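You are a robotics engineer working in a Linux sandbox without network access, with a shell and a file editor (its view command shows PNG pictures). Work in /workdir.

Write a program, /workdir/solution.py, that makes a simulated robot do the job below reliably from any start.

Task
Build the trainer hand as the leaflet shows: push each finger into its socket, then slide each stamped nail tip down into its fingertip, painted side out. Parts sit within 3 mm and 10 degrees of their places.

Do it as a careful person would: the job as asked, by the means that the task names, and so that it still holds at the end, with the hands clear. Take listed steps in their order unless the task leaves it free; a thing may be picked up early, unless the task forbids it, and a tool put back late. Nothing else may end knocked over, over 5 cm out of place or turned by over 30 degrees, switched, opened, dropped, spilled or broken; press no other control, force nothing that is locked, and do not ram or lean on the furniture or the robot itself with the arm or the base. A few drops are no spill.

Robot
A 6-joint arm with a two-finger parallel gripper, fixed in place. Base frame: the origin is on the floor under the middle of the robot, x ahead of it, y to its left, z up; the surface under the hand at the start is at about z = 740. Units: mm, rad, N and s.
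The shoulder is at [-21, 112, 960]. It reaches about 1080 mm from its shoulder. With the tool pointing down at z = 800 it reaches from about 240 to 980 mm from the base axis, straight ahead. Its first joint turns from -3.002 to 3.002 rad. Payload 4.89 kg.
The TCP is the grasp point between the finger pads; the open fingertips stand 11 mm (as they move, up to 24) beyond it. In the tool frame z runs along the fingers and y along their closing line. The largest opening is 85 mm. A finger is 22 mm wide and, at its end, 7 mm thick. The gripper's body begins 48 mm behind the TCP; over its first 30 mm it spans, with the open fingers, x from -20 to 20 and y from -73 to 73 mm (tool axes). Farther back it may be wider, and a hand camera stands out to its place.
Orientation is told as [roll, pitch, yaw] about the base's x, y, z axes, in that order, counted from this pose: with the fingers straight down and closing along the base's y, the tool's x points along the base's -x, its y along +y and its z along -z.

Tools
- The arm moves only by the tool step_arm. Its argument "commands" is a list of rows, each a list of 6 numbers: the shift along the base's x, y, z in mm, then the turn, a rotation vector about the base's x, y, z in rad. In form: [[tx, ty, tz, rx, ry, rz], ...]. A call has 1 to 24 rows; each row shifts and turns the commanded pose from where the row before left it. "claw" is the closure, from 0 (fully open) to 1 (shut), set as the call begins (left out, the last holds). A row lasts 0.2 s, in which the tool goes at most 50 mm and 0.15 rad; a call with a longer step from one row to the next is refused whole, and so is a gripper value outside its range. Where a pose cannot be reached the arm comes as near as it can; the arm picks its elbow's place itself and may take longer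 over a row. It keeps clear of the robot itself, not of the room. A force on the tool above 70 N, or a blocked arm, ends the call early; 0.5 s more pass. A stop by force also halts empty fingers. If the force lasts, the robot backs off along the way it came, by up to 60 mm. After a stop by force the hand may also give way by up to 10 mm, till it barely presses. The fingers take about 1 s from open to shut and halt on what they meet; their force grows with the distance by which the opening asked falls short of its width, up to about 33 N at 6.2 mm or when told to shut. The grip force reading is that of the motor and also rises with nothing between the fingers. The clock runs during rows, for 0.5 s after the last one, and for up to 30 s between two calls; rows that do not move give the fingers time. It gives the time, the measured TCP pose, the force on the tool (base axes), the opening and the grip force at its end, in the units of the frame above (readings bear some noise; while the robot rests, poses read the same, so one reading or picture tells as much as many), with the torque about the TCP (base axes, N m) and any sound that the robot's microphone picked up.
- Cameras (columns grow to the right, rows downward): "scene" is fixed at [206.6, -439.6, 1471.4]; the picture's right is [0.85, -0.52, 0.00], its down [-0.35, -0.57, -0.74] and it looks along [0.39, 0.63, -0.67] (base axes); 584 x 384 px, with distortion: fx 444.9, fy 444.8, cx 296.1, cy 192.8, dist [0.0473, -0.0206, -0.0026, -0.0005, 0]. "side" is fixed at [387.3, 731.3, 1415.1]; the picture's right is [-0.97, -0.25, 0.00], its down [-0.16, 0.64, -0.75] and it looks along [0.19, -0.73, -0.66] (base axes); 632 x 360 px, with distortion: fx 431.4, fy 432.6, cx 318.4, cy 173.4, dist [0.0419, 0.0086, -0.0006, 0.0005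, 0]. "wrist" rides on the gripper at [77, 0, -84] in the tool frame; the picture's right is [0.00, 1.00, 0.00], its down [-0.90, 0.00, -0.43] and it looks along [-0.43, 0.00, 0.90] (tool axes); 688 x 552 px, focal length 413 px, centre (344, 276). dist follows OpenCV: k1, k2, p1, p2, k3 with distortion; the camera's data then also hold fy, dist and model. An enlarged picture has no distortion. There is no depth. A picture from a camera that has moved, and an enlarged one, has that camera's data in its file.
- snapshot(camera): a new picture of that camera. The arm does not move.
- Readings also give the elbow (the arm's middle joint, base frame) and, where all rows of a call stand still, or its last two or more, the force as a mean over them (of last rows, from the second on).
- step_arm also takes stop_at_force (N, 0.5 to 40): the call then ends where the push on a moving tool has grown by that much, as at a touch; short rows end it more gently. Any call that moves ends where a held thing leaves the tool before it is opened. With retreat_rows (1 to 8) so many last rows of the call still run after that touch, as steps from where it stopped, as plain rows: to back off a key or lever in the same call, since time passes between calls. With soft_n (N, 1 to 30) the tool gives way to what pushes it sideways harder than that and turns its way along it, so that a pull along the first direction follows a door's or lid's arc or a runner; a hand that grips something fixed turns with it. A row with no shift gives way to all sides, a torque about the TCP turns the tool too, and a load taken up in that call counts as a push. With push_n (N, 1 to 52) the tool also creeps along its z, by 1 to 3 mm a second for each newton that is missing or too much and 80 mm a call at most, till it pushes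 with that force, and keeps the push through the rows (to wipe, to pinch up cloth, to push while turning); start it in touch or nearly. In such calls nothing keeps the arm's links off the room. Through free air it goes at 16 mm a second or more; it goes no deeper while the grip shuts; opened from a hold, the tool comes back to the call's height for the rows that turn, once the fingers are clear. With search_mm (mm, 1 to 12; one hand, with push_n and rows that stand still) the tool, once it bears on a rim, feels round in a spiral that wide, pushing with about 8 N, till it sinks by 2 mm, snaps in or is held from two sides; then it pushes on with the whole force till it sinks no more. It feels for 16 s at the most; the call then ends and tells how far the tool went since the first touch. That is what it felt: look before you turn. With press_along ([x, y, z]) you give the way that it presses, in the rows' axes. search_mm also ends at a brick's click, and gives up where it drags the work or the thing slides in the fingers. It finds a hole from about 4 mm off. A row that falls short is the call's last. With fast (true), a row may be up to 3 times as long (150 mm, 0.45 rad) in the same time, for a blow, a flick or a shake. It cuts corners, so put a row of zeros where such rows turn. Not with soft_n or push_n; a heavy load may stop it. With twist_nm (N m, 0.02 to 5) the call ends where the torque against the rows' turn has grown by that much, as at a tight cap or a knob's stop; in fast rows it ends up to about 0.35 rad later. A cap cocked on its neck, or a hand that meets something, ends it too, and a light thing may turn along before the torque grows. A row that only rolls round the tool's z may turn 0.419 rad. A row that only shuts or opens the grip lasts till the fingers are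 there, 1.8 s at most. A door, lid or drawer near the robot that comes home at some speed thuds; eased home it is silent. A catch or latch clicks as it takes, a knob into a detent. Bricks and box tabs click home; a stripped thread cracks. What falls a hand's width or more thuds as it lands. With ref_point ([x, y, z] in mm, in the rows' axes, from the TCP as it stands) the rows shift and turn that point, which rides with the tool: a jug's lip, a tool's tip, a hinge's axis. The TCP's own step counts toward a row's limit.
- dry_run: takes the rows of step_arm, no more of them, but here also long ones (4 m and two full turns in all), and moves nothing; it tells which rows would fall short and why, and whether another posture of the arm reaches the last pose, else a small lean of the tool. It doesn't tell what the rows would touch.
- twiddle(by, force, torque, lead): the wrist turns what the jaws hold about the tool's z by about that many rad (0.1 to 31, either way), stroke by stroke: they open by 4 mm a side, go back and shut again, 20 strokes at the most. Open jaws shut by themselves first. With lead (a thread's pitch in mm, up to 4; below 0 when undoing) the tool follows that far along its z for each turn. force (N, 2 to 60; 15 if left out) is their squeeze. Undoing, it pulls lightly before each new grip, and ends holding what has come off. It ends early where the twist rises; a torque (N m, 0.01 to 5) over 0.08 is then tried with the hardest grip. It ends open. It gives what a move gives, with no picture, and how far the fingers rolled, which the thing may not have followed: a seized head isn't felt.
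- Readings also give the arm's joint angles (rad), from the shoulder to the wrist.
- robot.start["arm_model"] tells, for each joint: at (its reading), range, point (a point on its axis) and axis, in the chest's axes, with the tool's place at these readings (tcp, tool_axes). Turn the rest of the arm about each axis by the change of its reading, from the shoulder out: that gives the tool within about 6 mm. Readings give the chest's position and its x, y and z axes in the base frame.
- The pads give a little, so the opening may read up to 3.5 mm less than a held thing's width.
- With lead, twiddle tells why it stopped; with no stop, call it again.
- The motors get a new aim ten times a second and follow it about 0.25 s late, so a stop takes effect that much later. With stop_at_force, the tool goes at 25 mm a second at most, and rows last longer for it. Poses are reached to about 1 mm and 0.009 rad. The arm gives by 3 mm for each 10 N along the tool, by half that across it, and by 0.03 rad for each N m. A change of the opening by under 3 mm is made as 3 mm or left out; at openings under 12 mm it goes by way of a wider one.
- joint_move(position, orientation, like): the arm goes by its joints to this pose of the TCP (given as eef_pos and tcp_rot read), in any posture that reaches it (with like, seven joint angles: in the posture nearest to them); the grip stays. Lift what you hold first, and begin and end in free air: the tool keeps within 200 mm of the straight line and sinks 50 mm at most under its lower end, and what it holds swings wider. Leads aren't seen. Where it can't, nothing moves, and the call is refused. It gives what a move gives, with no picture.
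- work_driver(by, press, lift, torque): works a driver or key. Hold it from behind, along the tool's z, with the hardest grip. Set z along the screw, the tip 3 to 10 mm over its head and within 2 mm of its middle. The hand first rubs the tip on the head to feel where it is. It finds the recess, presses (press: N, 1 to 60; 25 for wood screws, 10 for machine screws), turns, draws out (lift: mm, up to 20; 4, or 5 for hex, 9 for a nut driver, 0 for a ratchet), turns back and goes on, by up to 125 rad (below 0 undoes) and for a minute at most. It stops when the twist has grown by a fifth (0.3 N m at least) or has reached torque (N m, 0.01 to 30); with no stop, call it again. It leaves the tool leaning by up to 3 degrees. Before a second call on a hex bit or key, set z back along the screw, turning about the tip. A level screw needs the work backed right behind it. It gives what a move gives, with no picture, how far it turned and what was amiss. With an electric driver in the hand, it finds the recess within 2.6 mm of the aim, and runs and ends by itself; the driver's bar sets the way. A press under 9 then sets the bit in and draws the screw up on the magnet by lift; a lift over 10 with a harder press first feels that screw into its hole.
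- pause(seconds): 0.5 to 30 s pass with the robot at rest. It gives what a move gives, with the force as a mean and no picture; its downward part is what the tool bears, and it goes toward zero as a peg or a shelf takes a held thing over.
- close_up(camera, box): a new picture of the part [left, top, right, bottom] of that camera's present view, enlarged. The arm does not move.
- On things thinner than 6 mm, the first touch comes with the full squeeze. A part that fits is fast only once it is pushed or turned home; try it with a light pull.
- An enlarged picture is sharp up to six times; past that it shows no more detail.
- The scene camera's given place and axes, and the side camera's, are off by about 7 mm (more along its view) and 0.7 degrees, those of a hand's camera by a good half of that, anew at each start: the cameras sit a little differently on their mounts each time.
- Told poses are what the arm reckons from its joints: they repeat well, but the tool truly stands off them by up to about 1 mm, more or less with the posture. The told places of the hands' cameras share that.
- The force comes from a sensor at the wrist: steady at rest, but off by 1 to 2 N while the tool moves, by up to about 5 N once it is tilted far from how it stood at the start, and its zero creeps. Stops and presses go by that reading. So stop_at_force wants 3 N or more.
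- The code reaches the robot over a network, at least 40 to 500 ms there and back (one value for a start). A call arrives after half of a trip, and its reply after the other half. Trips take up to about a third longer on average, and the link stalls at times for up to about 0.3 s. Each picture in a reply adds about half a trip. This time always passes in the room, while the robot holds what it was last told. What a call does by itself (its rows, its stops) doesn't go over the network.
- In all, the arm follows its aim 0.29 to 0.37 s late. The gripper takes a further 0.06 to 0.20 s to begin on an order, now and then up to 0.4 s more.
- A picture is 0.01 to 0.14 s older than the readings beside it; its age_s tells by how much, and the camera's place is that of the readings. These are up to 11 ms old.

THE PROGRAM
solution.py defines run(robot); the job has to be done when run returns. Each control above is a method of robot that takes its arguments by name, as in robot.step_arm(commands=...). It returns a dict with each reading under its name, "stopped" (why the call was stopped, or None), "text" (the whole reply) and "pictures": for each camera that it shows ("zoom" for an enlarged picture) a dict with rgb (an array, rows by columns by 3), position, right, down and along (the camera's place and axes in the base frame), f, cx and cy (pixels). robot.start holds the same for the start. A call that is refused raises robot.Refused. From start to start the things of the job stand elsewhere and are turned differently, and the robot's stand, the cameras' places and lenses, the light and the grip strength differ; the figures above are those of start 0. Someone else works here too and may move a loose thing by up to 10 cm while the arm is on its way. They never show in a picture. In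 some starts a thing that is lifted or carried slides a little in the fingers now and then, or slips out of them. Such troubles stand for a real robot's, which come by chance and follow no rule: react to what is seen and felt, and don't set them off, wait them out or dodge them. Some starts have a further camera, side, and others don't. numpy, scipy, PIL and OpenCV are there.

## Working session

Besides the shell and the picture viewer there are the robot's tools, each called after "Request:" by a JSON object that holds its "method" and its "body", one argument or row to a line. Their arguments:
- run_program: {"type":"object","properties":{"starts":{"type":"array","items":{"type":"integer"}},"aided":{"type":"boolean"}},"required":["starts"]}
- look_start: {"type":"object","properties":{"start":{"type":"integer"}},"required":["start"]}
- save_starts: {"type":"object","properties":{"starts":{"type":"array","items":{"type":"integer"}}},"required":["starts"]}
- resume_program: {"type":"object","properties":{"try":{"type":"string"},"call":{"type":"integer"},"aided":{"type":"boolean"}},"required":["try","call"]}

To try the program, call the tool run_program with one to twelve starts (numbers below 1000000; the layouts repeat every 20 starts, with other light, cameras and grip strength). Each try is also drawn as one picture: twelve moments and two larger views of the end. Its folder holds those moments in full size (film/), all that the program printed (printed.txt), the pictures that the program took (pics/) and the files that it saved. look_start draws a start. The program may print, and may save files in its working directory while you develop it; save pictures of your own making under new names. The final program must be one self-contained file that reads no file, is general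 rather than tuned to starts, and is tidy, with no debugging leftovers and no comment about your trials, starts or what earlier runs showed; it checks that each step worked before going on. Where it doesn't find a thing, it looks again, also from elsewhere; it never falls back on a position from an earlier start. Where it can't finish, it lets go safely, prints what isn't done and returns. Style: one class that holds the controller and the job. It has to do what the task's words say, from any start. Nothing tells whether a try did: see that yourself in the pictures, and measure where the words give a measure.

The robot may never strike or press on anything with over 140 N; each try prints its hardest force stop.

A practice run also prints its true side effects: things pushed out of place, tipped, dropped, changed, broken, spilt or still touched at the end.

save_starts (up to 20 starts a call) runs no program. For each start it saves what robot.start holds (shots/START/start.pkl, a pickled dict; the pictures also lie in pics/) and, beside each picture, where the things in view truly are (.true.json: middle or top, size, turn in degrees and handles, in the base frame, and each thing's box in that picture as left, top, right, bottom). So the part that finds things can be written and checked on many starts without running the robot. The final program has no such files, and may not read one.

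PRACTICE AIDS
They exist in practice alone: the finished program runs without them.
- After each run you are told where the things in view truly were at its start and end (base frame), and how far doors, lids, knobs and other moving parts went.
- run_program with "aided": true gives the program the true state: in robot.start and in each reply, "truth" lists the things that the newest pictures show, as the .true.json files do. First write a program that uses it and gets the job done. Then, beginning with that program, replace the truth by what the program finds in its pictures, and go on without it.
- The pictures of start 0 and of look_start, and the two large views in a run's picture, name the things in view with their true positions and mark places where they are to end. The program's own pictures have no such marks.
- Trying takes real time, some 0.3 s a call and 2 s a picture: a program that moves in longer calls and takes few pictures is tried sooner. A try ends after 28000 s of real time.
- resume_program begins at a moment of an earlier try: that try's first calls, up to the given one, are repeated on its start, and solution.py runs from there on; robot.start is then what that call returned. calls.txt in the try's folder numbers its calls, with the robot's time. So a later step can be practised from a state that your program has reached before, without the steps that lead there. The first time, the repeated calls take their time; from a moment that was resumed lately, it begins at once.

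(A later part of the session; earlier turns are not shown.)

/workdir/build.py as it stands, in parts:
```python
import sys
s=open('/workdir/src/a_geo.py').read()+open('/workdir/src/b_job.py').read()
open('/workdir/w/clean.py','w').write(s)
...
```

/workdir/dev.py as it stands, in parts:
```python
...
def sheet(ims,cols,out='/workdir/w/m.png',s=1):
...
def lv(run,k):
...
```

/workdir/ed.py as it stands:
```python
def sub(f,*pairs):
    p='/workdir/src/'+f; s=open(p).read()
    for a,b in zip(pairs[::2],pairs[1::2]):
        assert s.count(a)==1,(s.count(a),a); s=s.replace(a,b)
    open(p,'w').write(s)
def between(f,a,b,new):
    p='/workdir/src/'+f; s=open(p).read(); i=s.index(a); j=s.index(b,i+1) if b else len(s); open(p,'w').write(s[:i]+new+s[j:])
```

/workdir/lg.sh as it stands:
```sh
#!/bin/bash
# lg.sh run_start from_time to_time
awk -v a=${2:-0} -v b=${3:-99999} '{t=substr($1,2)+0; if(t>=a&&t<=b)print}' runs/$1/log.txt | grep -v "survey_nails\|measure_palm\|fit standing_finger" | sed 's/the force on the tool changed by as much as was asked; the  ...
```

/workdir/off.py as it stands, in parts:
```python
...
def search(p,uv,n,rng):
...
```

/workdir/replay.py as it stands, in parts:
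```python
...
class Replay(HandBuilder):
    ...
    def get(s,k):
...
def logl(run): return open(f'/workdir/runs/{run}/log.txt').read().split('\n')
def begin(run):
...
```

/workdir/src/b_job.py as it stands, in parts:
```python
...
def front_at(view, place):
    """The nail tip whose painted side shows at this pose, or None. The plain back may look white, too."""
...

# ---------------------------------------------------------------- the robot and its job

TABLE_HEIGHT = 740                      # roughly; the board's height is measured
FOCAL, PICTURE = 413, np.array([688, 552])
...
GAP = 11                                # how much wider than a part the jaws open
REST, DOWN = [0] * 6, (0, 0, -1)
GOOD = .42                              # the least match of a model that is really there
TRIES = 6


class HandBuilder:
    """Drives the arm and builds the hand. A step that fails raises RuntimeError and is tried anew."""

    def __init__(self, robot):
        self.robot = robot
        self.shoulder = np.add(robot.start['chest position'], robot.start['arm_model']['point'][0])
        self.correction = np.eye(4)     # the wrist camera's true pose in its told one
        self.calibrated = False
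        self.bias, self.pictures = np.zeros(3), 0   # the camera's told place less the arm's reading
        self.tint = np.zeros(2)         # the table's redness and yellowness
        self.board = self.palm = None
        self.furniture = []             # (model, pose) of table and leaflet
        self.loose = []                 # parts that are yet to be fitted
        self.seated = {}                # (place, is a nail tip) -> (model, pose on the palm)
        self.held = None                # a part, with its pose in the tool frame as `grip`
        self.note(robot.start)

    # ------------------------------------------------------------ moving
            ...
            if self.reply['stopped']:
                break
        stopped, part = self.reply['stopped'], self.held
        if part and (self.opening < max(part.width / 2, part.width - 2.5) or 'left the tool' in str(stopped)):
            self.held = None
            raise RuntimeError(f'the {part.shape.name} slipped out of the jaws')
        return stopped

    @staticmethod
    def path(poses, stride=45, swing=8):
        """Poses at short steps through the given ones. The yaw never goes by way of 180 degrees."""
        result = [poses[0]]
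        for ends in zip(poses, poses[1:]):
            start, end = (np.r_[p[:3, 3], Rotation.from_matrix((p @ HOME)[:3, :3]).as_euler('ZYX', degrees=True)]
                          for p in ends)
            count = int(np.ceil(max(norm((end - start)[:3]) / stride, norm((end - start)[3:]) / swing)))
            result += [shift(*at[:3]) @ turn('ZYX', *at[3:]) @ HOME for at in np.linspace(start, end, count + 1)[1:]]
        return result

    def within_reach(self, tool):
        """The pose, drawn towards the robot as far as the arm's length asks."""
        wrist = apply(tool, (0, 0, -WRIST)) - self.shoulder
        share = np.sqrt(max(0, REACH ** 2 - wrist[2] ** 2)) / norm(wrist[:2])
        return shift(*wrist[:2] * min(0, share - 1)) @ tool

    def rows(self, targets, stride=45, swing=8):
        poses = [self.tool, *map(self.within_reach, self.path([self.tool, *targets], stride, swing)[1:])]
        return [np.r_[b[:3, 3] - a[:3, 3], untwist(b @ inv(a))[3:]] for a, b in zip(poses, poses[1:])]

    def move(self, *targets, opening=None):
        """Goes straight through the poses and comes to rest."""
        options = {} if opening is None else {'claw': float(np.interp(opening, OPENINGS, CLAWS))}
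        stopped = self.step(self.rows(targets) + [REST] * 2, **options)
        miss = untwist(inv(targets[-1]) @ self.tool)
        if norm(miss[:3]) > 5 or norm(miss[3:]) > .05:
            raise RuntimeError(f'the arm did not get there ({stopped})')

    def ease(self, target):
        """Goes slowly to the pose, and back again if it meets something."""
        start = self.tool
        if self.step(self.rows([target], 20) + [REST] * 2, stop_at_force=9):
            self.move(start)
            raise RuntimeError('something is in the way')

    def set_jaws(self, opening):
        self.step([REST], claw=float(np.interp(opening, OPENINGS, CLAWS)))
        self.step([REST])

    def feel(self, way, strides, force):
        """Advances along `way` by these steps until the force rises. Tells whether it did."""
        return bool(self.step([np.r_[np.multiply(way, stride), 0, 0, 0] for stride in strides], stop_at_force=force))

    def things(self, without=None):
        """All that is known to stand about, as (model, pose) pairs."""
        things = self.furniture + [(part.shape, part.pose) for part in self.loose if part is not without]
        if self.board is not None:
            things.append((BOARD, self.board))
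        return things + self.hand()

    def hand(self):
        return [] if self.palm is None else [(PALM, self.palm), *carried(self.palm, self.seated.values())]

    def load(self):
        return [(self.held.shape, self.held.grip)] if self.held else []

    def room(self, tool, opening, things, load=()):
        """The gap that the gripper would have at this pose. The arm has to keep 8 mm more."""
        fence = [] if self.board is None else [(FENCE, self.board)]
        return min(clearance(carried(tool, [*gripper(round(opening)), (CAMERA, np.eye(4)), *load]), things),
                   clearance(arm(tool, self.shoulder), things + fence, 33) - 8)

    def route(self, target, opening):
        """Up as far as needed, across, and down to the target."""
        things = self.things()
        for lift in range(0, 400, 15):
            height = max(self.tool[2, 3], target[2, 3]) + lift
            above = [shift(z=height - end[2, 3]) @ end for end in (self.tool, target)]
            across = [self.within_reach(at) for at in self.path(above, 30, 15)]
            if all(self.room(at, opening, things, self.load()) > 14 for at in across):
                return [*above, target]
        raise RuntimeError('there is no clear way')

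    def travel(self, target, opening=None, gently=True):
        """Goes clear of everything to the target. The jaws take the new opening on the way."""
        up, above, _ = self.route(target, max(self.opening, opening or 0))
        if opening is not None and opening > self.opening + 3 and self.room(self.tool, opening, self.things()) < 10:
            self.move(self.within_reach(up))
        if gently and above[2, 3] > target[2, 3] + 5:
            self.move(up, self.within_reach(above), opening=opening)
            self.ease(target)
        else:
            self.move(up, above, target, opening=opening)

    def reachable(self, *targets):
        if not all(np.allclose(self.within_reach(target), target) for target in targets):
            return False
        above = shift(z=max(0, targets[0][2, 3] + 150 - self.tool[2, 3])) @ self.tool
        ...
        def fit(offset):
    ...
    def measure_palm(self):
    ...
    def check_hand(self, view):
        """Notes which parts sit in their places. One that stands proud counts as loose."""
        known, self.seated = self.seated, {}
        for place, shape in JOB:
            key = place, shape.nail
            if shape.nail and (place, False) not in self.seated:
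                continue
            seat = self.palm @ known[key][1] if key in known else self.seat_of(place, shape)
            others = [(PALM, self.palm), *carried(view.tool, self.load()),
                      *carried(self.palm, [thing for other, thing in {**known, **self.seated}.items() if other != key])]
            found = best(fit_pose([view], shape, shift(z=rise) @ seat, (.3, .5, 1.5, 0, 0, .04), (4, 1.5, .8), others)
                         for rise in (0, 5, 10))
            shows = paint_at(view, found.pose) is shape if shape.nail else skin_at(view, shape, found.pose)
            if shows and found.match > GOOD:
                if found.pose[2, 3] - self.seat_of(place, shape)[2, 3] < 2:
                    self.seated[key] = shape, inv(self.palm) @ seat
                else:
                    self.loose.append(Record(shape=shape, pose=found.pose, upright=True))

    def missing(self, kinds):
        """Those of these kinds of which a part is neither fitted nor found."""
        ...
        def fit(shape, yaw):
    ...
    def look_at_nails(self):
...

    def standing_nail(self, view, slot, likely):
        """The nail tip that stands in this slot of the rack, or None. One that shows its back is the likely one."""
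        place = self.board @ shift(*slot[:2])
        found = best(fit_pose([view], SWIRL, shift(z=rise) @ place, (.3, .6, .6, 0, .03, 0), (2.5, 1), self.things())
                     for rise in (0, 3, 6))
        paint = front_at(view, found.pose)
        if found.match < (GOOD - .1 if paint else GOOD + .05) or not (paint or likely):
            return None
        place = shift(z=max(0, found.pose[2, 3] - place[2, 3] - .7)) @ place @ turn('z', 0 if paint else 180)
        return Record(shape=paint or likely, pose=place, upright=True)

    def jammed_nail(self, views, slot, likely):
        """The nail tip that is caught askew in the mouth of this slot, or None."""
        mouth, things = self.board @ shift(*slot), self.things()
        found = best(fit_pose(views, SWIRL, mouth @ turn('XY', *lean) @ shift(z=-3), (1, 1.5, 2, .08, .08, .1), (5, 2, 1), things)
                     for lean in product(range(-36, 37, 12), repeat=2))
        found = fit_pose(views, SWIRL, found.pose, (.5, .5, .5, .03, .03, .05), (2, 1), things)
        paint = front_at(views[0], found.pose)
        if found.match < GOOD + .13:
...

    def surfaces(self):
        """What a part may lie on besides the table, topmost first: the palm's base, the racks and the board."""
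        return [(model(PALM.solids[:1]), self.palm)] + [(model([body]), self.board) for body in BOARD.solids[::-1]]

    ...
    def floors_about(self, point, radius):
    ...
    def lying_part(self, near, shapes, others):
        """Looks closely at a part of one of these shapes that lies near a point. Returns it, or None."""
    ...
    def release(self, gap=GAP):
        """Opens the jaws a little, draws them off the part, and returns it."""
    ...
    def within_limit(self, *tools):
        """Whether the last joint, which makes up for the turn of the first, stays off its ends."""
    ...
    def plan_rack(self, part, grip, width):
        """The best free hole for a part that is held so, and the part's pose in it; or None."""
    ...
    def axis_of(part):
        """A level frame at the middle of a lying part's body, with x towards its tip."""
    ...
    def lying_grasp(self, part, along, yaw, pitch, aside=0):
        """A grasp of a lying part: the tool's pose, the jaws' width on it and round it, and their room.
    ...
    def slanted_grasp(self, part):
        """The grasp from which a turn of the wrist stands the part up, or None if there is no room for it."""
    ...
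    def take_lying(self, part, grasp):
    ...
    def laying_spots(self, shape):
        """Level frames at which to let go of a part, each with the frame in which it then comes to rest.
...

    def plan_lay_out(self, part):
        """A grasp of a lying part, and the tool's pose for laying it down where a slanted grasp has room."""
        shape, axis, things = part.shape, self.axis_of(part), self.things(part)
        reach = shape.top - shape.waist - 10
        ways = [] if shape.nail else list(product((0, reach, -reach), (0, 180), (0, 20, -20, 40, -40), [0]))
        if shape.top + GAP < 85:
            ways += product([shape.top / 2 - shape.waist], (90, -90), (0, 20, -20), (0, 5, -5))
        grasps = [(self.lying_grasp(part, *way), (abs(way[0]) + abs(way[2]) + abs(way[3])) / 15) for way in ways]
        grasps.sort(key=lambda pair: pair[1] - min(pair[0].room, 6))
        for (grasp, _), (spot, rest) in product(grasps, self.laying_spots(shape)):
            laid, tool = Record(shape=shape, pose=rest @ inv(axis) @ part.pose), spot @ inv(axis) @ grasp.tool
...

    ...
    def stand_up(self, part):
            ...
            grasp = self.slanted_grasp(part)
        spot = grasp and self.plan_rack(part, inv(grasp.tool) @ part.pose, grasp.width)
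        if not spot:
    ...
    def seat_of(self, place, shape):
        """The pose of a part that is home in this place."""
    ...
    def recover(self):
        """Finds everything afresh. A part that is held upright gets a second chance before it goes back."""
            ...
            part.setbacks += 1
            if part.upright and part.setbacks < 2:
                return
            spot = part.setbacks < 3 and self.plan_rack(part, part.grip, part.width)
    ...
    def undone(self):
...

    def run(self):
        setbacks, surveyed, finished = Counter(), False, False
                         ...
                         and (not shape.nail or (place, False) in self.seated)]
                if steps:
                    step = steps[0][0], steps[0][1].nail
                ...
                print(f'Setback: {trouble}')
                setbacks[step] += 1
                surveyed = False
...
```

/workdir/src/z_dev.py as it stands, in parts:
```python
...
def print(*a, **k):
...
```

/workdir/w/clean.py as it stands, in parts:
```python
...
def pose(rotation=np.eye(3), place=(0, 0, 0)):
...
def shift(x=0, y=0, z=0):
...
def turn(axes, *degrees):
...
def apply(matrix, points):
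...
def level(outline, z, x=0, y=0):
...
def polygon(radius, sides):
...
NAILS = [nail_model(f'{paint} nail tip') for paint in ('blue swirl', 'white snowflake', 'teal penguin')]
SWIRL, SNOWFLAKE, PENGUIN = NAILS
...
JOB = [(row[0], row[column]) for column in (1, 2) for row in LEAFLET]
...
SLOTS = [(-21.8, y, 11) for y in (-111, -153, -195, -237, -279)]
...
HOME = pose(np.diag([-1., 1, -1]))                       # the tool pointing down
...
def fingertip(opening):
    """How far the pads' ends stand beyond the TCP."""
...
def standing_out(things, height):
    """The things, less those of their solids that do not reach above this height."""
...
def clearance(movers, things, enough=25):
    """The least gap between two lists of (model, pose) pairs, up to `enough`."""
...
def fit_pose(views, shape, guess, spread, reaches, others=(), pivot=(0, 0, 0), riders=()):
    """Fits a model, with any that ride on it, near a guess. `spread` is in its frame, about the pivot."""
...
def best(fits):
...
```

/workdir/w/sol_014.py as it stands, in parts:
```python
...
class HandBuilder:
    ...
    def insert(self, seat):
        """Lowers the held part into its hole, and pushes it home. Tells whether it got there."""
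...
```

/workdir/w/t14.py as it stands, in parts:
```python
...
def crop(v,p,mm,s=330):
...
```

View /workdir/w/m.png

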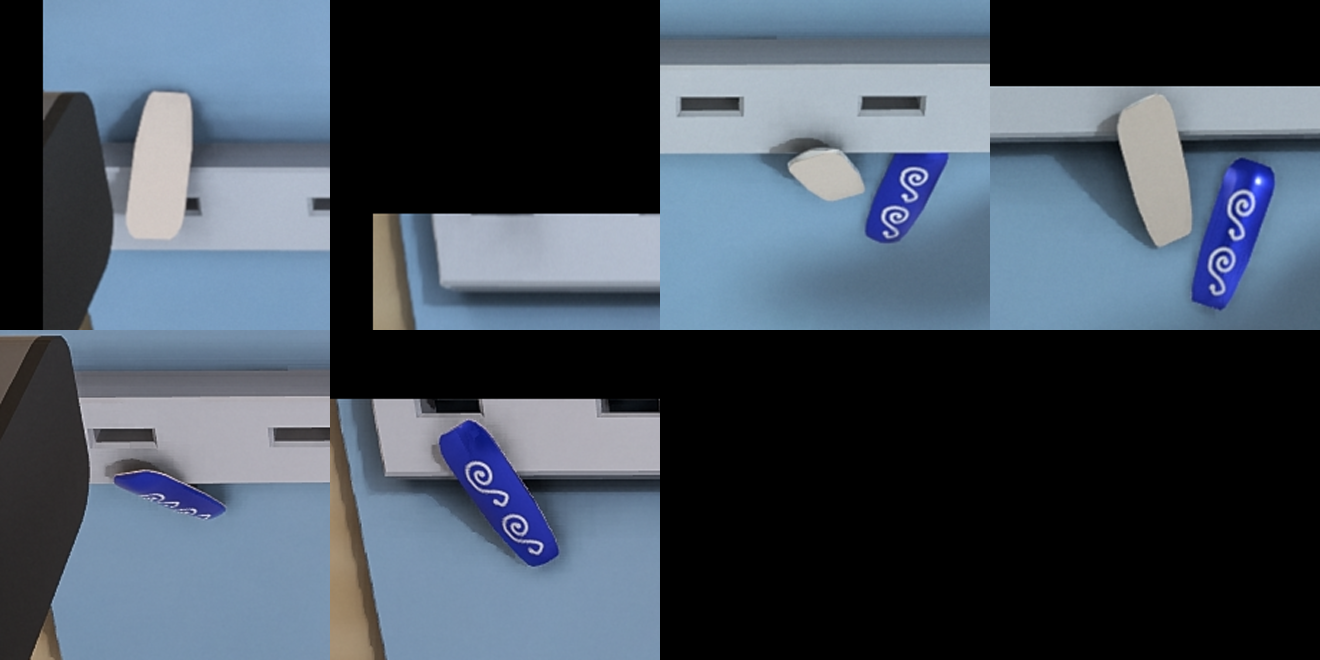

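```bash
cd /workdir && grep -h -B2 "left the tool" runs/0*/log.txt | grep -v "feel\|^--\|fit " | cut -c1-170 | sed 's/the commanded pose is now the measured one//' | tail -30; echo; ./lg.sh 025_start44 800 830 200 | tail -12; ./lg.sh 025_start46 505 560 220 | grep -v "check_hand\|standing"
```

```text
[394] STOP stopped in row 10: the held thing left the tool; the commanded pose is now the measured on [ 590.57  112.31 1015.76] 0.0 [-0.4, 0.6, -0.1]
[698] STOP stopped in row 1: the held thing left the tool;  [553.06 -71.86 797.77] 0.0 [0.8, -0.7, -2.8]
[784] STOP stopped in row 1: the held thing left the tool;  [ 550.93 -156.12  794.68] 0.0 [0.9, -0.9, -3.7]
[821] grasped blue swirl nail tip 12.3 13.0 [ 0.82  0.11 -3.19]
[828] STOP stopped in row 24: the held thing left the tool; the commanded pose is now the measured on [551.12 -72.04 822.87] 0.0 [1.2, -0.6, -3.2]
[626] STOP stopped in row 1: the held thing left the tool;  [429.53  16.23 764.85] 12.7 [2.6, 0.5, -1.6]
[626] grasped blue swirl nail tip 12.7 13.0 [ 0.56  1.04 -1.25]
[631] STOP stopped in row 9: the held thing left the tool;  [418.93   0.13 827.75] 11.2 [0.3, 0.6, -0.2]
[706] grasped blue swirl nail tip 12.7 13.0 [ 0.11 -1.19 -1.89]
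[708] STOP stopped in row 3: the held thing left the tool;  [308.96   7.97 811.43] 0.0 [-1.4, 0.6, 0.0]
[890] grasped blue swirl nail tip 12.7 13.0 [-0.34  0.06 -1.49]
[892] STOP stopped in row 3: the held thing left the tool;  [308.27 -25.06 811.11] 0.0 [-1.5, 0.6, 0.5]
[939] STOP stopped in row 1: the held thing left the tool;  [332.67  48.25 767.02] 0.0 [-0.4, 0.3, 1.0]
[982] STOP stopped in row 1: the force on the tool passed its limit at 70 N (the readings are from af [331.48  48.86 770.02] 33.6 [2.7, -2.0, 5.8]
[984] STOP stopped in row 1: the force on the tool passed its limit at 70 N (the readings are from af [330.58  49.36 762.92] 45.2 [-0.6, 0.4, -0.9]
[988] STOP stopped in row 3: the held thing left the tool;  [329.88  49.86 793.62] 42.4 [-0.6, 0.6, -0.6]
[1012] STOP stopped in row 1: the held thing left the tool;  [356.87  77.36 766.52] 0.0 [0.6, 0.1, 1.9]
[1043] STOP stopped in row 1: the held thing left the tool;  [349.79  91.16 766.93] 0.0 [-1.2, 0.0, 1.1]
[841] grasped blue swirl nail tip 13.1 13.0 [ 0.17 -0.64 -0.44]
[848] STOP stopped in row 22: the held thing left the tool; the commanded pose is now the measured on [ 555.93  -71.98 1017.16] 9.1 [0.8, -0.5, -2.2]
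[376] grasped blue swirl nail tip 3.1 3.1 [ 0.41 -0.38 -0.66]
[378] STOP stopped in row 3: the held thing left the tool;  [623.48 -80.62 825.94] 0.0 [-0.1, -0.3, 0.6]
[450] grasped teal penguin nail tip 3.1 3.1 [0.19 0.25 0.15]
[451] STOP stopped in row 3: the held thing left the tool;  [ 623.2  -201.21  824.76] 0.0 [-0.4, -0.1, 0.6]
[839] grasped blue swirl nail tip 3.0 3.1 [-0.09 -0.01  0.37]
[840] STOP stopped in row 3: the held thing left the tool;  [ 571.09 -151.46  825.24] 0.0 [0.0, -0.4, -0.2]
[103] grasped thumb 22.8 23.0 [ 0.5  -0.51 -0.15]
[109] STOP stopped in row 19: the held thing left the tool; the commanded pose is now the measured on [597.01 179.87 891.65] 0.0 [1.0, 0.1, -0.2]
[413] grasped teal penguin nail tip 3.2 3.1 [0.24 0.38 0.29]
[414] STOP stopped in row 3: the held thing left the tool;  [ 724.94 -252.68  825.59] 0.0 [0.2, -0.4, -1.0]

[802] picture 90 take_upright [ 573.28 -208.99  817.32]
[802]    fit take_upright teal penguin nail tip [90] [-0.71  0.42 -0.04 -2.35 -0.24] 0.66 6
[806]    feel 5 None [ 574.97 -209.99  789.89] [-0.1, -0.1, 0.1] 14.1 foot 
[809] grasped teal penguin nail tip 3.3 3.1 [0.02 0.63 0.13]
[822] picture 91 fit_part [591.27  98.74 926.54]
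[822]    fit check_grip teal penguin nail tip [91] [-0.1   0.07  0.12  0.   -0.29 -0.38] 0.82 5
[822]    grip  [-0.1   0.07  0.12  0.   -0.29 -0.38]
[822]    fit sight_seat thumb [91] [-0.5  -0.33 -0.   -0.6 ] 0.51 6
[826] !! Setback: something is in the way
[508]    feel 4 stopped in row 19: F [594.2  279.65 765.06] [0.2, -0.8, 0.8] 19.2 foot [594.18 228.46 749.72]
[515] picture 65 look [645.73 279.33 894.67]
[517] picture 66 look [590.09 368.91 892.66]
[517]    best lying_part medium finger [594.32 228.5  748.76] 0.72
[517]    fit lying_part medium finger [65, 66] [-0.06  0.01 -0.    0.   -0.02  1.01] 0.72 122
[529] picture 67 take_lying [592.85 316.48 794.03]
[529]    fit take_lying medium finger [67] [ 0.    0.01 -0.06] 0.03 -89
[529] !! Setback: the medium finger is no longer where it was
[536] picture 68 look [ 720.29   79.17 1153.72]
[536]    fit board_in  [68] [0.94 0.12 0.02] 0.72 798
[536]    best find_palm  [743.76  74.68 748.87] 0.67
[538] picture 69 look [ 691.33   86.27 1029.74]
[542] picture 70 look [ 608.41 -116.19  893.81]
[546] picture 71 look [649.72 279.62 969.31]
[548] picture 72 look [769.78 279.4  978.88]
[551] picture 73 look [661.99 359.29 902.7 ]
[553] picture 74 look [605.94 452.35 892.65]
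[553]    best lying_part medium finger [610.52 311.49 748.18] 0.7
[553]    fit lying_part medium finger [73, 74] [-0.05  0.01  0.   -0.03 -0.09  0.8 ] 0.71 114
[553] survey [743.56  79.52 748.87] 0.1 [744.44  74.4  748.75] 0.0 [('medium', [-133.0, 283.0, 0.0], 90, 1, 1.0)] missing []
```

```bash
cd /workdir && ./lg.sh 025_start44 770 900 230 | grep -v "check_hand\|standing_nail\|board_in\|find_palm"; python - <<'EOF'
from dev import *
ims=[lv('025_start44',k).rgb[:,:,::-1] for k in (91,)]+[cv2.imread('/workdir/runs/025_start44/o091.jpg')]
v=lv('025_start44',91); print(v.tool)
sheet(ims,2,s=.8)
EOF
```

```text
[779] picture 88 rack [ 558.06 -205.35  822.66]
[779]    fit check_grip teal penguin nail tip [88] [ 0.04 -0.03 -0.02  0.02  0.04  0.03] 0.63 8
[779]    grip  [ 0.04 -0.03 -0.02  0.02  0.04  0.03]
[779]    fit rack  [88] [ 0.18 -0.38  0.09] 0.7 167
[788]    feel 4 stopped in row 9: F [ 557.76 -206.3   788.19] [0.3, -1.6, 0.5] 12.9 foot [ 573.74 -206.38  754.5 ]
[788] insert True [ 573.5  -205.93  747.92] [ 0.24 -0.45  6.59]
[794] picture 89 look [ 460.5  -163.56  893.1 ]
[802] picture 90 take_upright [ 573.28 -208.99  817.32]
[802]    fit take_upright teal penguin nail tip [90] [-0.71  0.42 -0.04 -2.35 -0.24] 0.66 6
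[806]    feel 5 None [ 574.97 -209.99  789.89] [-0.1, -0.1, 0.1] 14.1 foot 
[809] grasped teal penguin nail tip 3.3 3.1 [0.02 0.63 0.13]
[822] picture 91 fit_part [591.27  98.74 926.54]
[822]    fit check_grip teal penguin nail tip [91] [-0.1   0.07  0.12  0.   -0.29 -0.38] 0.82 5
[822]    grip  [-0.1   0.07  0.12  0.   -0.29 -0.38]
[822]    fit sight_seat thumb [91] [-0.5  -0.33 -0.   -0.6 ] 0.51 6
[826] !! Setback: something is in the way
[833] picture 92 look [ 573.12   31.96 1153.05]
[835] picture 93 look [ 542.53   36.93 1028.63]
[835] survey [595.34  31.46 747.82] -0.1 [595.69  25.73 748.02] 0.0 [('blue s', [-32.0, -195.0, 21.0], -179, 48, -0.7)] missing []
[842] picture 94 fit_part [590.83  42.69 999.56]
[842]    fit check_grip teal penguin nail tip [94] [ 0.03  0.01  0.13  0.05 -0.13 -0.03] 0.82 5
[842]    grip  [ 0.03  0.01  0.13  0.05 -0.13 -0.03]
[842]    fit sight_seat long finger [94] [-0.1   0.51 -0.03 -0.28] 0.5 5
[853]    feel 6 stopped in row 19: F [590.27  42.91 958.88] [0.0, -0.4, 0.5] 3.3 foot [590.4   38.7  916.52]
[853] insert True [590.6   39.05 916.99] [-0.19 -0.35 -0.47]
[855]    feel 8 stopped in row 8: F [590.37  42.71 958.88] [0.0, 0.1, 0.6] 3.3 foot [590.5   38.5  916.52]
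[855] pushed [-0.09 -0.55 -0.47]
[859] picture 95 fit_part [589.89  43.51 988.34]
[859]    fit fit_part blue swirl nail tip [95] [-0.15  0.01 -0.44 -0.98  0.04] 0.8 9
[859] == DONE middle blue swirl nail tip
[875] picture 96 take_upright [ 573.56 -121.31  816.96]
[875]    fit take_upright white snowflake nail tip [96] [ 0.15 -0.23 -0.03 -1.07  0.97] 0.65 8
[879]    feel 5 None [ 573.07 -122.2   790.48] [0.7, 0.1, -0.4] 14.1 foot 
[881] grasped white snowflake nail tip 3.3 3.1 [ 0.43 -0.11 -0.43]
[887] picture 97 fit_part [590.11  12.49 985.88]
[887]    fit check_grip white snowflake nail tip [97] [-0.14  0.04 -0.1   0.06 -0.   -0.19] 0.73 4
[887]    grip  [-0.14  0.04 -0.1   0.06 -0.   -0.19]
[887]    fit sight_seat medium finger [97] [ 0.04 -0.14 -0.01 -0.35] 0.55 9
[898]    feel 6 stopped in row 19: F [591.37  12.11 945.38] [0.0, -0.5, 0.6] 3.3 foot [591.14  12.6  902.79]
[898] insert True [590.73  12.84 903.02] [ 0.41 -0.24 -0.23]
[[ -0.     1.    -0.01 591.27]
 [  1.     0.    -0.    98.74]
 [ -0.    -0.01  -1.   926.54]
 [  0.     0.     0.     1.  ]]
```

View /workdir/w/m.png

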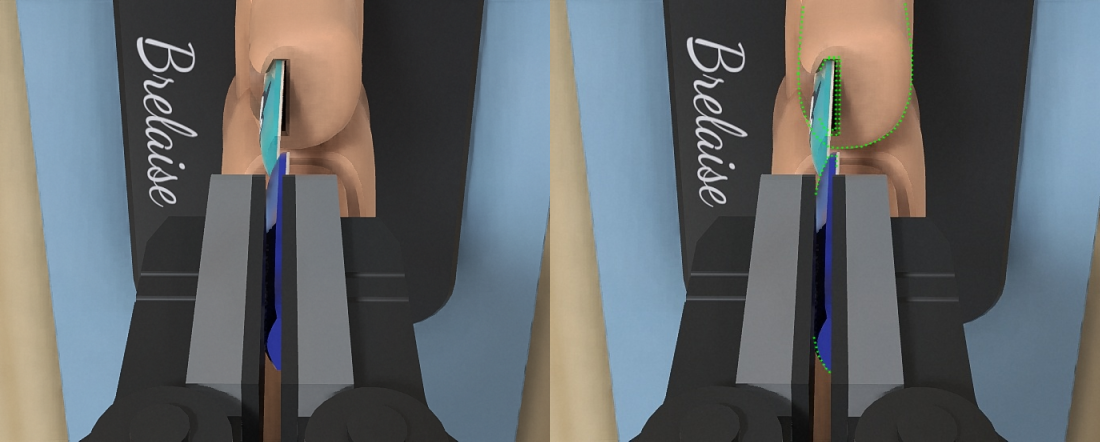

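```bash
cd /workdir && grep "check_hand teal\|measure_palm" runs/025_start44/log.txt | cut -c1-150 | tail -14; cat > w/t15.py <<'EOF'
from t14 import *
run='025_start44'; h=begin(run)
ks=[int(re.search(r'\[(\d+)\] \[',l[7:]).group(1)) for l in logl(run) if 'fit measure_palm' in l]
dev.sheet([crop(h.get(k),np.array([590,94,855.]),35,400) for k in ks[-3:]],3)
EOF
cd w && python t15.py
```

```text
[473]    best check_hand teal penguin nail tip [590.08  94.55 844.85] 0.29
[566]    fit measure_palm  [59] [-0.06  0.03 -0.13 -0.12] 0.53 124
[566]    best check_hand teal penguin nail tip [591.4   94.75 844.34] 0.48
[595]    fit measure_palm  [64] [-0.04 -0.26 -0.2  -0.15] 0.54 123
[595]    best check_hand teal penguin nail tip [591.23  94.68 844.36] 0.48
[624]    fit measure_palm  [69] [-0.09 -0.42 -0.16 -0.04] 0.53 114
[624]    best check_hand teal penguin nail tip [591.23  94.67 844.48] 0.43
[654]    fit measure_palm  [74] [-0.03 -0.21 -0.14 -0.11] 0.53 115
[654]    best check_hand teal penguin nail tip [591.26  94.77 844.5 ] 0.46
[683]    fit measure_palm  [79] [ 0.1  -0.18 -0.1   0.03] 0.54 120
[683]    best check_hand teal penguin nail tip [591.39  94.84 844.64] 0.46
[835]    fit measure_palm  [93] [ 0.14 -0.27  0.2  -0.34] 0.58 164
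[835]    best check_hand teal penguin nail tip [591.02  95.11 844.28] 0.7
[950]    best check_hand teal penguin nail tip [591.01  95.24 844.29] 0.72
```

View /workdir/w/m.png

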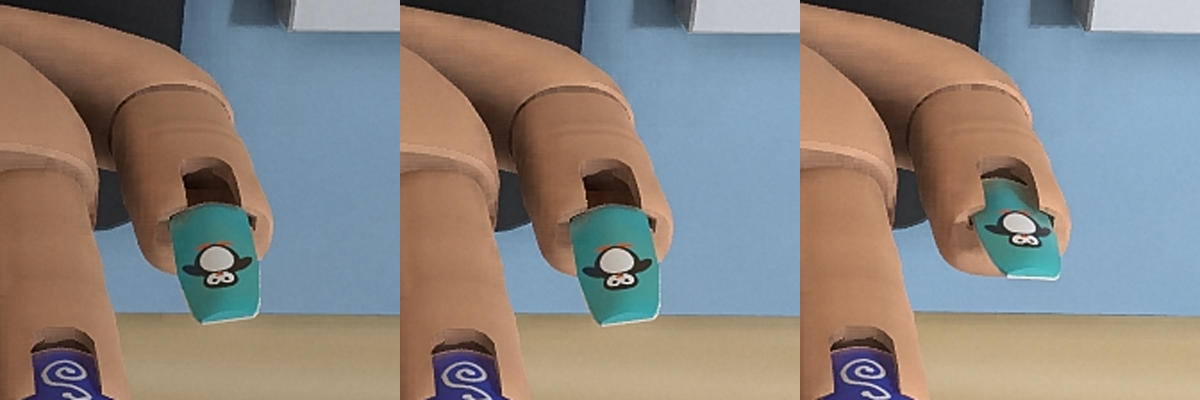

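```bash
cd /workdir && cat > w/e33.py <<'EOF'
import sys; sys.path.insert(0,'/workdir')
from ed import *
sub('b_job.py','''# ---------------------------------------------------------------- the robot and its job

TABLE_HEIGHT''','''GOOD = .42      # the least match of a model that is really there


def fit_in_hole(view, shape, seat, depth, others):
    """Fits a part that is home at this seat or stands proud of it. A nail tip may also be caught askew."""
    found = best(fit_pose([view], shape, shift(z=depth * share) @ seat, (.3, .6, 1, 0, .02 * shape.nail, .03), (4, 1.5, .8), others)
                 for share in (0, .3, .6))
    if not shape.nail or found.match > GOOD + .2:
        return found
    askew = [fit_pose([view], shape, seat @ shift(z=depth) @ turn('XY', *lean) @ shift(z=-3),
                      (1, 1.5, 2, .08, .08, .1), (5, 2, 1), others) for lean in product(range(-36, 37, 12), repeat=2)]
    return best([found] + [fit for fit in askew if fit.match > GOOD + .15 and front_at(view, fit.pose)])


# ---------------------------------------------------------------- the robot and its job

TABLE_HEIGHT''',
'''GOOD = .42                              # the least match of a model that is really there
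''','',
'''            found = best(fit_pose([view], shape, shift(z=rise) @ seat, (.3, .5, 1.5, 0, 0, .04), (4, 1.5, .8), others)
                         for rise in (0, 5, 10))
''','''            found = fit_in_hole(view, shape, seat, shape.depth, others)
''')
between('b_job.py','    def standing_nail(self','    def surfaces(self):','''    def standing_nail(self, view, slot, likely):
        """The nail tip that stands in this slot of the rack, or None. One that shows its back is the likely one."""
        seat = self.board @ shift(*slot[:2])
        found = fit_in_hole(view, SWIRL, seat, slot[2], self.things())
        paint, rise = front_at(view, found.pose), found.pose[2, 3] - seat[2, 3]
        if found.match < (GOOD - .1 if paint else GOOD + .05) or not (paint or likely):
            return None
        place = found.pose if found.pose[2, 2] < .99 else shift(z=max(0, rise - .7)) @ seat
        return Record(shape=paint or likely, pose=place @ turn('z', 0 if paint else 180), upright=True)

    def survey_nails(self):
        view = self.look_at_nails()
        parts = [self.standing_nail(view, slot, None) for slot in SLOTS]
        self.loose += filter(None, parts)
        for slot in [slot for slot, part in zip(SLOTS, parts) if not part]:
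            self.loose += filter(None, [self.standing_nail(view, slot, kind) for kind in self.missing(NAILS)[:1]])

''')
between('b_job.py','    def plan_lay_out(self','        spot = grasp and self.plan_rack(part','''    @staticmethod
    def ways_to_take(shape, pitches):
        """Arguments for lying_grasp: across a finger's body, and over the ends of a part that is short enough."""
        reach = shape.top - shape.waist - 10
        across = product((0, reach, -reach), (0, 180), pitches, [0])
        endwise = product([shape.top / 2 - shape.waist], (90, -90), pitches, (0, 5, -5))
        return [*([] if shape.nail else across), *(endwise if shape.top + GAP < 85 else [])]

    def plan_lay_out(self, part):
        """A grasp of a lying part and the tool's pose for laying it down where a slanted grasp has room, or None."""
        shape, axis, things = part.shape, self.axis_of(part), self.things(part)
        if shape.nail and abs(part.pose[2, 2]) > .1:
            return None
        grasps = [(self.lying_grasp(part, *way), (abs(way[0]) + abs(way[2]) + abs(way[3])) / 15)
                  for way in self.ways_to_take(shape, (0, 20, -20, 40, -40))]
        grasps.sort(key=lambda pair: pair[1] - min(pair[0].room, 6))
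        for (grasp, _), (spot, rest) in product(grasps, self.laying_spots(shape)):
            laid, tool = Record(shape=shape, pose=rest @ inv(axis) @ part.pose), spot @ inv(axis) @ grasp.tool
            if (grasp.room > 1.5 and self.within_limit(grasp.tool, tool)
                    and self.room(tool, grasp.opening, standing_out(things, spot[2, 3])) > 10
                    and self.reachable(grasp.tool, tool) and self.slanted_grasp(laid)):
                return grasp, tool
        return None

    def lay_out(self, part, grasp, tool):
        self.take_lying(part, grasp)
        self.travel(shift(z=25) @ tool)
        self.feel(DOWN, [4] * 4 + [.8] * 16, 4)
        self.loose.append(self.release())

    def plan_drag(self, part):
        """The tool's pose for pressing on a lying part, and the shortest way to where it can be taken from above."""
        shape, axis, rise = part.shape, self.axis_of(part), part.pose[2, 2]
        spot = apply(part.pose, (0, 0, shape.waist - np.clip(40 * rise, -12, 12))) + (0, 0, shape.half[0])
        floor = min(self.floors_about(spot, 5))
        flat = (shift(z=floor + shape.half[0] - axis[2, 3]) @ axis @ turn('y', np.degrees(np.arcsin(rise)))
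                @ inv(axis) @ part.pose)
        things = standing_out(self.things(part), floor + 2)
        tools = [shift(*spot) @ turn('ZY', yaw, pitch) @ HOME @ shift(11 * np.sign(pitch), 0, -fingertip(0))
                 for pitch in (0, 20, -20, 40, -40) for yaw in sorted(range(-165, 166, 15), key=abs)]
        tools = [tool for tool in tools if self.within_limit(tool)
                 and min(self.room(tool @ shift(z=-back), 0, things) for back in (0, 15, 30)) > 2]
        least = min(clearance([(shape, flat)], things), 1) - .5
        for length, way in product((20, 35, 50, 70, 100), level(polygon(1, 16), 0) if tools else []):
            stages = [shift(*way * length * share) for share in (.1, .25, .5, .75, 1)]
            moved = Record(shape=shape, pose=stages[-1] @ flat)
            if (all(clearance([(shape, stage @ flat)], things) > least for stage in stages)
                    and any(self.lying_grasp(moved, *way).room > 6 for way in self.ways_to_take(shape, [0])[:2])):
                for tool in tools:
                    if all(self.room(stage @ tool, 0, things) > 2 for stage in stages) and self.reachable(tool):
                        return tool, stages[-1]
        raise RuntimeError(f'there is no room to take the {shape.name}')

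    def drag(self, part):
        """Presses on a lying part with the shut jaws and draws it away from what hems it in."""
        self.loose = [other for other in self.loose if other is not part]
        tool, way = self.plan_drag(part)
        self.travel(tool @ shift(z=-25), 0)
        self.feel(tool[:3, 2], [4] * 4 + [1] * 20, 4)
        self.step(self.rows([way @ self.tool], 5), push_n=5, press_along=DOWN)
        self.move(self.tool @ shift(z=-25))
        part.pose = way @ part.pose
        self.loose.append(part)

    def stand_up(self, part):
        """Stands a lying part in a free hole of its rack, from where it can be taken from above."""
        shape, grasp = part.shape, self.slanted_grasp(part)
        for _ in range(4):
            if grasp:
                break
            plan = self.plan_lay_out(part)
            if plan:
                self.lay_out(part, *plan)
            else:
                self.drag(part)
            seen = self.lying_part(self.axis_of(part)[:3, 3], [shape], self.things(part))
            if not seen:
                raise RuntimeError(f'the {shape.name} is not where it was put')
            part.pose = seen.pose
            grasp = self.slanted_grasp(part)
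''')
sub('b_job.py','''            if part.upright and part.setbacks < 2:
''','''            if part.upright and part.setbacks < 2 and any(part.shape is shape for _, shape in self.open_steps()[:1]):
''',
'''        self.held = None                # a part, with its pose in the tool frame as `grip`
''','''        self.held = None                # a part, with its pose in the tool frame as `grip`
        self.setbacks = Counter()       # by step
''')
between('b_job.py','    def run(self):','                if steps:','''    def open_steps(self):
        """The steps that can be taken now and have not been given up, in their order."""
        return [(place, shape) for place, shape in self.undone()
                if self.setbacks[place, shape.nail] < TRIES and (not shape.nail or (place, False) in self.seated)]

    def run(self):
        surveyed, finished = False, False
        while not finished and self.setbacks['survey'] < TRIES:
            step = 'survey'
            try:
                if not surveyed:
                    self.recover()
                    surveyed = True
                steps = self.open_steps()
''')
sub('b_job.py','                setbacks[step] += 1','                self.setbacks[step] += 1')
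EOF
python w/e33.py && python build.py && cat > w/t16.py <<'EOF'
from t14 import *
import clean
# all slot checks over all runs: rack and hand
for run in sorted(os.listdir('/workdir/runs')):
  if not ('024'<=run<'026'): continue
  h=begin(run); L=logl(run); seen=set()
  for i,l in enumerate(L):
    m=re.match(r'\[(\d+)\] picture (\d+)',l)
    if not m: continue
    k=int(m.group(2))
    if 'best standing_nail' in L[i+1]:
        v=h.get(k); h.loose=[]; ps=[h.standing_nail(v,s,None) or h.standing_nail(v,s,Record(name='BACK')) for s in SLOTS]
        out=' '.join('-' if not p else p.shape.name[0]+(f'(askew {p.pose[:3,2]})' if p.pose[2,2]<.99 else f'+{p.pose[2,3]-h.board[2,3]:.1f}' if p.pose[2,3]-h.board[2,3]>.5 else '') for p in ps)
    elif 'fit measure_palm' in L[i+1]:
        h.next=k; h.loose=[]; h.check_hand(h.measure_palm())
        out=' '.join((p[0].upper() if not n else p[0]) for p,n in h.seated)+''.join(f' LOOSE {p.shape.name} {p.pose[:3,3]} {p.pose[:3,2]}' for p in h.loose)
    else: continue
    if out not in seen: print(run,m.group(1),k,out,flush=True)
    seen.add(out)
EOF
cd w && timeout 570 python t16.py > t16.txt; cat t16.txt | cut -c1-150
```

```text
024_start36 28 5 b w b t b
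024_start37 27 5 b w b t b
024_start37 91 15 I
024_start38 30 6 b w b t b
024_start39 30 6 b w b t b
024_start39 141 20 I
024_start40 32 5 b w b t b
024_start41 28 5 b w b t bTraceback (most recent call last):
  File "/workdir/w/t16.py", line 15, in <module>
    h.next=k; h.loose=[]; h.check_hand(h.measure_palm())
                                       ~~~~~~~~~~~~~~^^
  File "/workdir/w/clean.py", line 905, in measure_palm
    raise RuntimeError('the palm does not look as it should')
RuntimeError: the palm does not look as it should
```

```bash
cd /workdir/w && python - <<'EOF'
s=open('t16.py').read()
s=s.replace("    m=re.match","""    d=re.search(r'DONE (\\w+) (.*)',l)
    if d:
        place,shape=next(j for j in JOB if j[0]==d.group(1) and j[1].name==d.group(2)); h.seated[place,shape.nail]=shape,inv(h.palm)@h.seat_of(place,shape)
    m=re.match""").replace("if not ('024'<=run<'026')","if not (sys.argv[1]<=run<sys.argv[2])")
open('t16.py','w').write(s)
EOF
(timeout 570 python t16.py 024_start41 025_start45 > t16a.txt 2>&1 &  timeout 570 python t16.py 025_start45 026 > t16b.txt 2>&1; wait); cat t16a.txt t16b.txt | cut -c1-150
```

```text
024_start41 28 5 b w b t b
024_start41 387 35 I T M R L
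024_start41 460 42 I T M R L i
024_start41 464 43 - w b t(askew [-0.43 -0.36  0.83]) b
024_start41 506 54 - w b t(askew [-0.43 -0.35  0.83]) b
024_start42 33 6 b w b t b
024_start42 102 16 I
024_start43 28 6 b w b t b
025_start37 27 5 b w b t b
025_start37 75 13 I
025_start37 389 40 I T M R L
025_start37 466 47 I T M R L i t
025_start37 470 48 - w b - b
025_start37 542 55 I T M R L i t m r
025_start37 546 56 - - - - b
025_start42 33 6 b w b t b
025_start42 241 24 I T
025_start42 586 51 I T M R L i
025_start42 590 52 - w b - b
025_start42 593 53 - - - - -
025_start42 850 88 I T M R L i m r
025_start44 28 5 b w b t b
025_start44 115 15 I
025_start44 346 36 I T M
025_start44 473 48 I T M R L
025_start44 478 49 - w b t b
025_start44 481 50 - - - - -
025_start44 566 59 I T M R L i LOOSE teal penguin nail tip [589.74  94.42 856.51] [ 0.04 -0.08  1.  ]
025_start44 570 60 - w - - b
025_start44 595 64 I T M R L i LOOSE teal penguin nail tip [589.98  94.45 857.09] [ 0.01 -0.09  1.  ]
025_start44 624 69 I T M R L i LOOSE teal penguin nail tip [589.72  94.2  856.93] [ 0.03 -0.08  1.  ]
025_start44 654 74 I T M R L i LOOSE teal penguin nail tip [589.56  94.45 856.82] [ 0.03 -0.09  1.  ]
025_start44 683 79 I T M R L i LOOSE teal penguin nail tip [589.77  94.54 856.96] [ 0.02 -0.09  1.  ]
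025_start44 794 89 - w - B b
025_start44 835 93 I T M R L i t
025_start45 29 5 b w b t b
025_start45 218 23 I
025_start45 556 76 I M R L i
025_start45 560 77 - w b t b
025_start46 30 6 b w b t b
025_start46 72 13 
025_start46 177 27 I
025_start46 375 47 I T
025_start46 459 58 I T M
025_start47 29 6 b w b t b
025_start47 70 13 
025_start47 175 27 I
025_start47 560 61 I T M R L i
025_start47 563 62 - w b t b
025_start47 643 69 I T M R L i t m
025_start47 647 70 - w - - b
025_start48 30 6 b w b t b
025_start48 117 17 I
025_start48 423 44 I T M R L i
025_start48 426 45 - w b t b
025_start48 530 55 I T M R L i t
025_start48 534 56 - w - - b
025_start48 536 57 - - - - -
025_start48 603 63 I T M R L i t m
025_start49 28 6 b w b t b
025_start49 107 16 I
025_start49 380 46 I T M R L
025_start49 450 53 I T M R L i
025_start49 453 54 - w b t b
025_start49 597 66 I T M R L i t m r
025_start49 601 67 - - - - -
```

```bash
cd /workdir && cat > at.sh <<'EOF'
#!/bin/bash
# at.sh run time -> the last call up to that time
awk -v t=$2 '$2<=t+0.5{n=$0} END{print n}' runs/$1/calls.txt
EOF
chmod +x at.sh; grep -h "DROP" runs/025_start4[259]/log.txt; ./at.sh 025_start49 589; ./at.sh 025_start42 577; ./at.sh 025_start45 209; ./at.sh 025_start48 596; python build.py 025_start49 SEED=9
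```

```text
[233] !! DROP long finger [ -2.5   46.7  195.14]
[577] !! DROP teal penguin nail tip [ -22.82 -236.95  123.29]
[210] !! DROP thumb [ -0.12  96.43 176.18]
[548] !! DROP blue swirl nail tip [ -3.83  33.45 180.86]
[100] !! DROP thumb [-69.67 182.95  53.55]
[371] !! DROP blue swirl nail tip [ -22.45 -111.07   34.85]
[441] !! DROP teal penguin nail tip [ -22.7  -236.74   35.17]
[589] !! DROP blue swirl nail tip [ -23.   -278.75  155.25]
323 589.2 s step_arm
270 577.0 s step_arm
100 208.6 s step_arm
312 595.5 s step_arm
```

Request:
{"method": "resume_program", "body": {
  "try": "025_start49",
  "call": 323
}}

```text
start 49: the program ran to its end; ended at 858 s after 128 calls; force stops 0; side effects: none; picture: runs/026_start49/film.png
truly, at the start (base frame, mm): trainer long finger middle [625.0, 264.0, 798.0], turned -76.0 degrees; trainer thumb middle [580.0, 194.0, 758.0], turned 171.0 degrees; trainer medium finger middle [625.0, 180.0, 791.0], turned -112.0 degrees; trainer little finger middle [625.0, 138.0, 784.0], turned -82.0 degrees; trainer medium finger middle [625.0, 96.0, 791.0], turned -65.0 degrees; blue swirl nail tip middle [623.0, -131.0, 765.0], turned -90.0 degrees; white snowflake nail tip middle [623.0, -173.0, 765.0], turned -90.0 degrees; blue swirl nail tip middle [623.0, -215.0, 765.0], turned -90.0 degrees; teal penguin nail tip middle [623.0, -257.0, 765.0], turned -90.0 degrees; blue swirl nail tip middle [623.0, -299.0, 765.0], turned -90.0 degrees; trainer palm middle [645.0, -19.0, 798.0], turned -90.0 degrees; blue parts board middle [645.0, -20.0, 752.0], turned -90.0 degrees
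truly, at the end (base frame, mm): trainer long finger middle [645.0, -12.0, 882.0], turned -90.0 degrees; trainer thumb middle [646.0, 44.0, 829.0], turned -90.0 degrees; trainer medium finger middle [646.0, -38.0, 875.0], turned -90.0 degrees; trainer little finger middle [645.0, -63.0, 868.0], turned -90.0 degrees; trainer medium finger middle [645.0, 14.0, 875.0], turned -90.0 degrees; blue swirl nail tip middle [640.0, 14.0, 920.0], turned -90.0 degrees; white snowflake nail tip middle [640.0, -38.0, 920.0], turned -90.0 degrees; blue swirl nail tip middle [640.0, -12.0, 934.0], turned -90.0 degrees; teal penguin nail tip middle [640.0, 44.0, 862.0], turned -91.0 degrees; blue swirl nail tip middle [644.0, -290.0, 758.0], turned -69.0 degrees; trainer palm middle [645.0, -19.0, 798.0], turned -90.0 degrees; blue parts board middle [645.0, -20.0, 752.0], turned -90.0 degrees
Setback: the blue swirl nail tip is not where it was put
Not done: the blue swirl nail tip (little)
clock 858.2 real 1131 cpu 80 pictures 42
```

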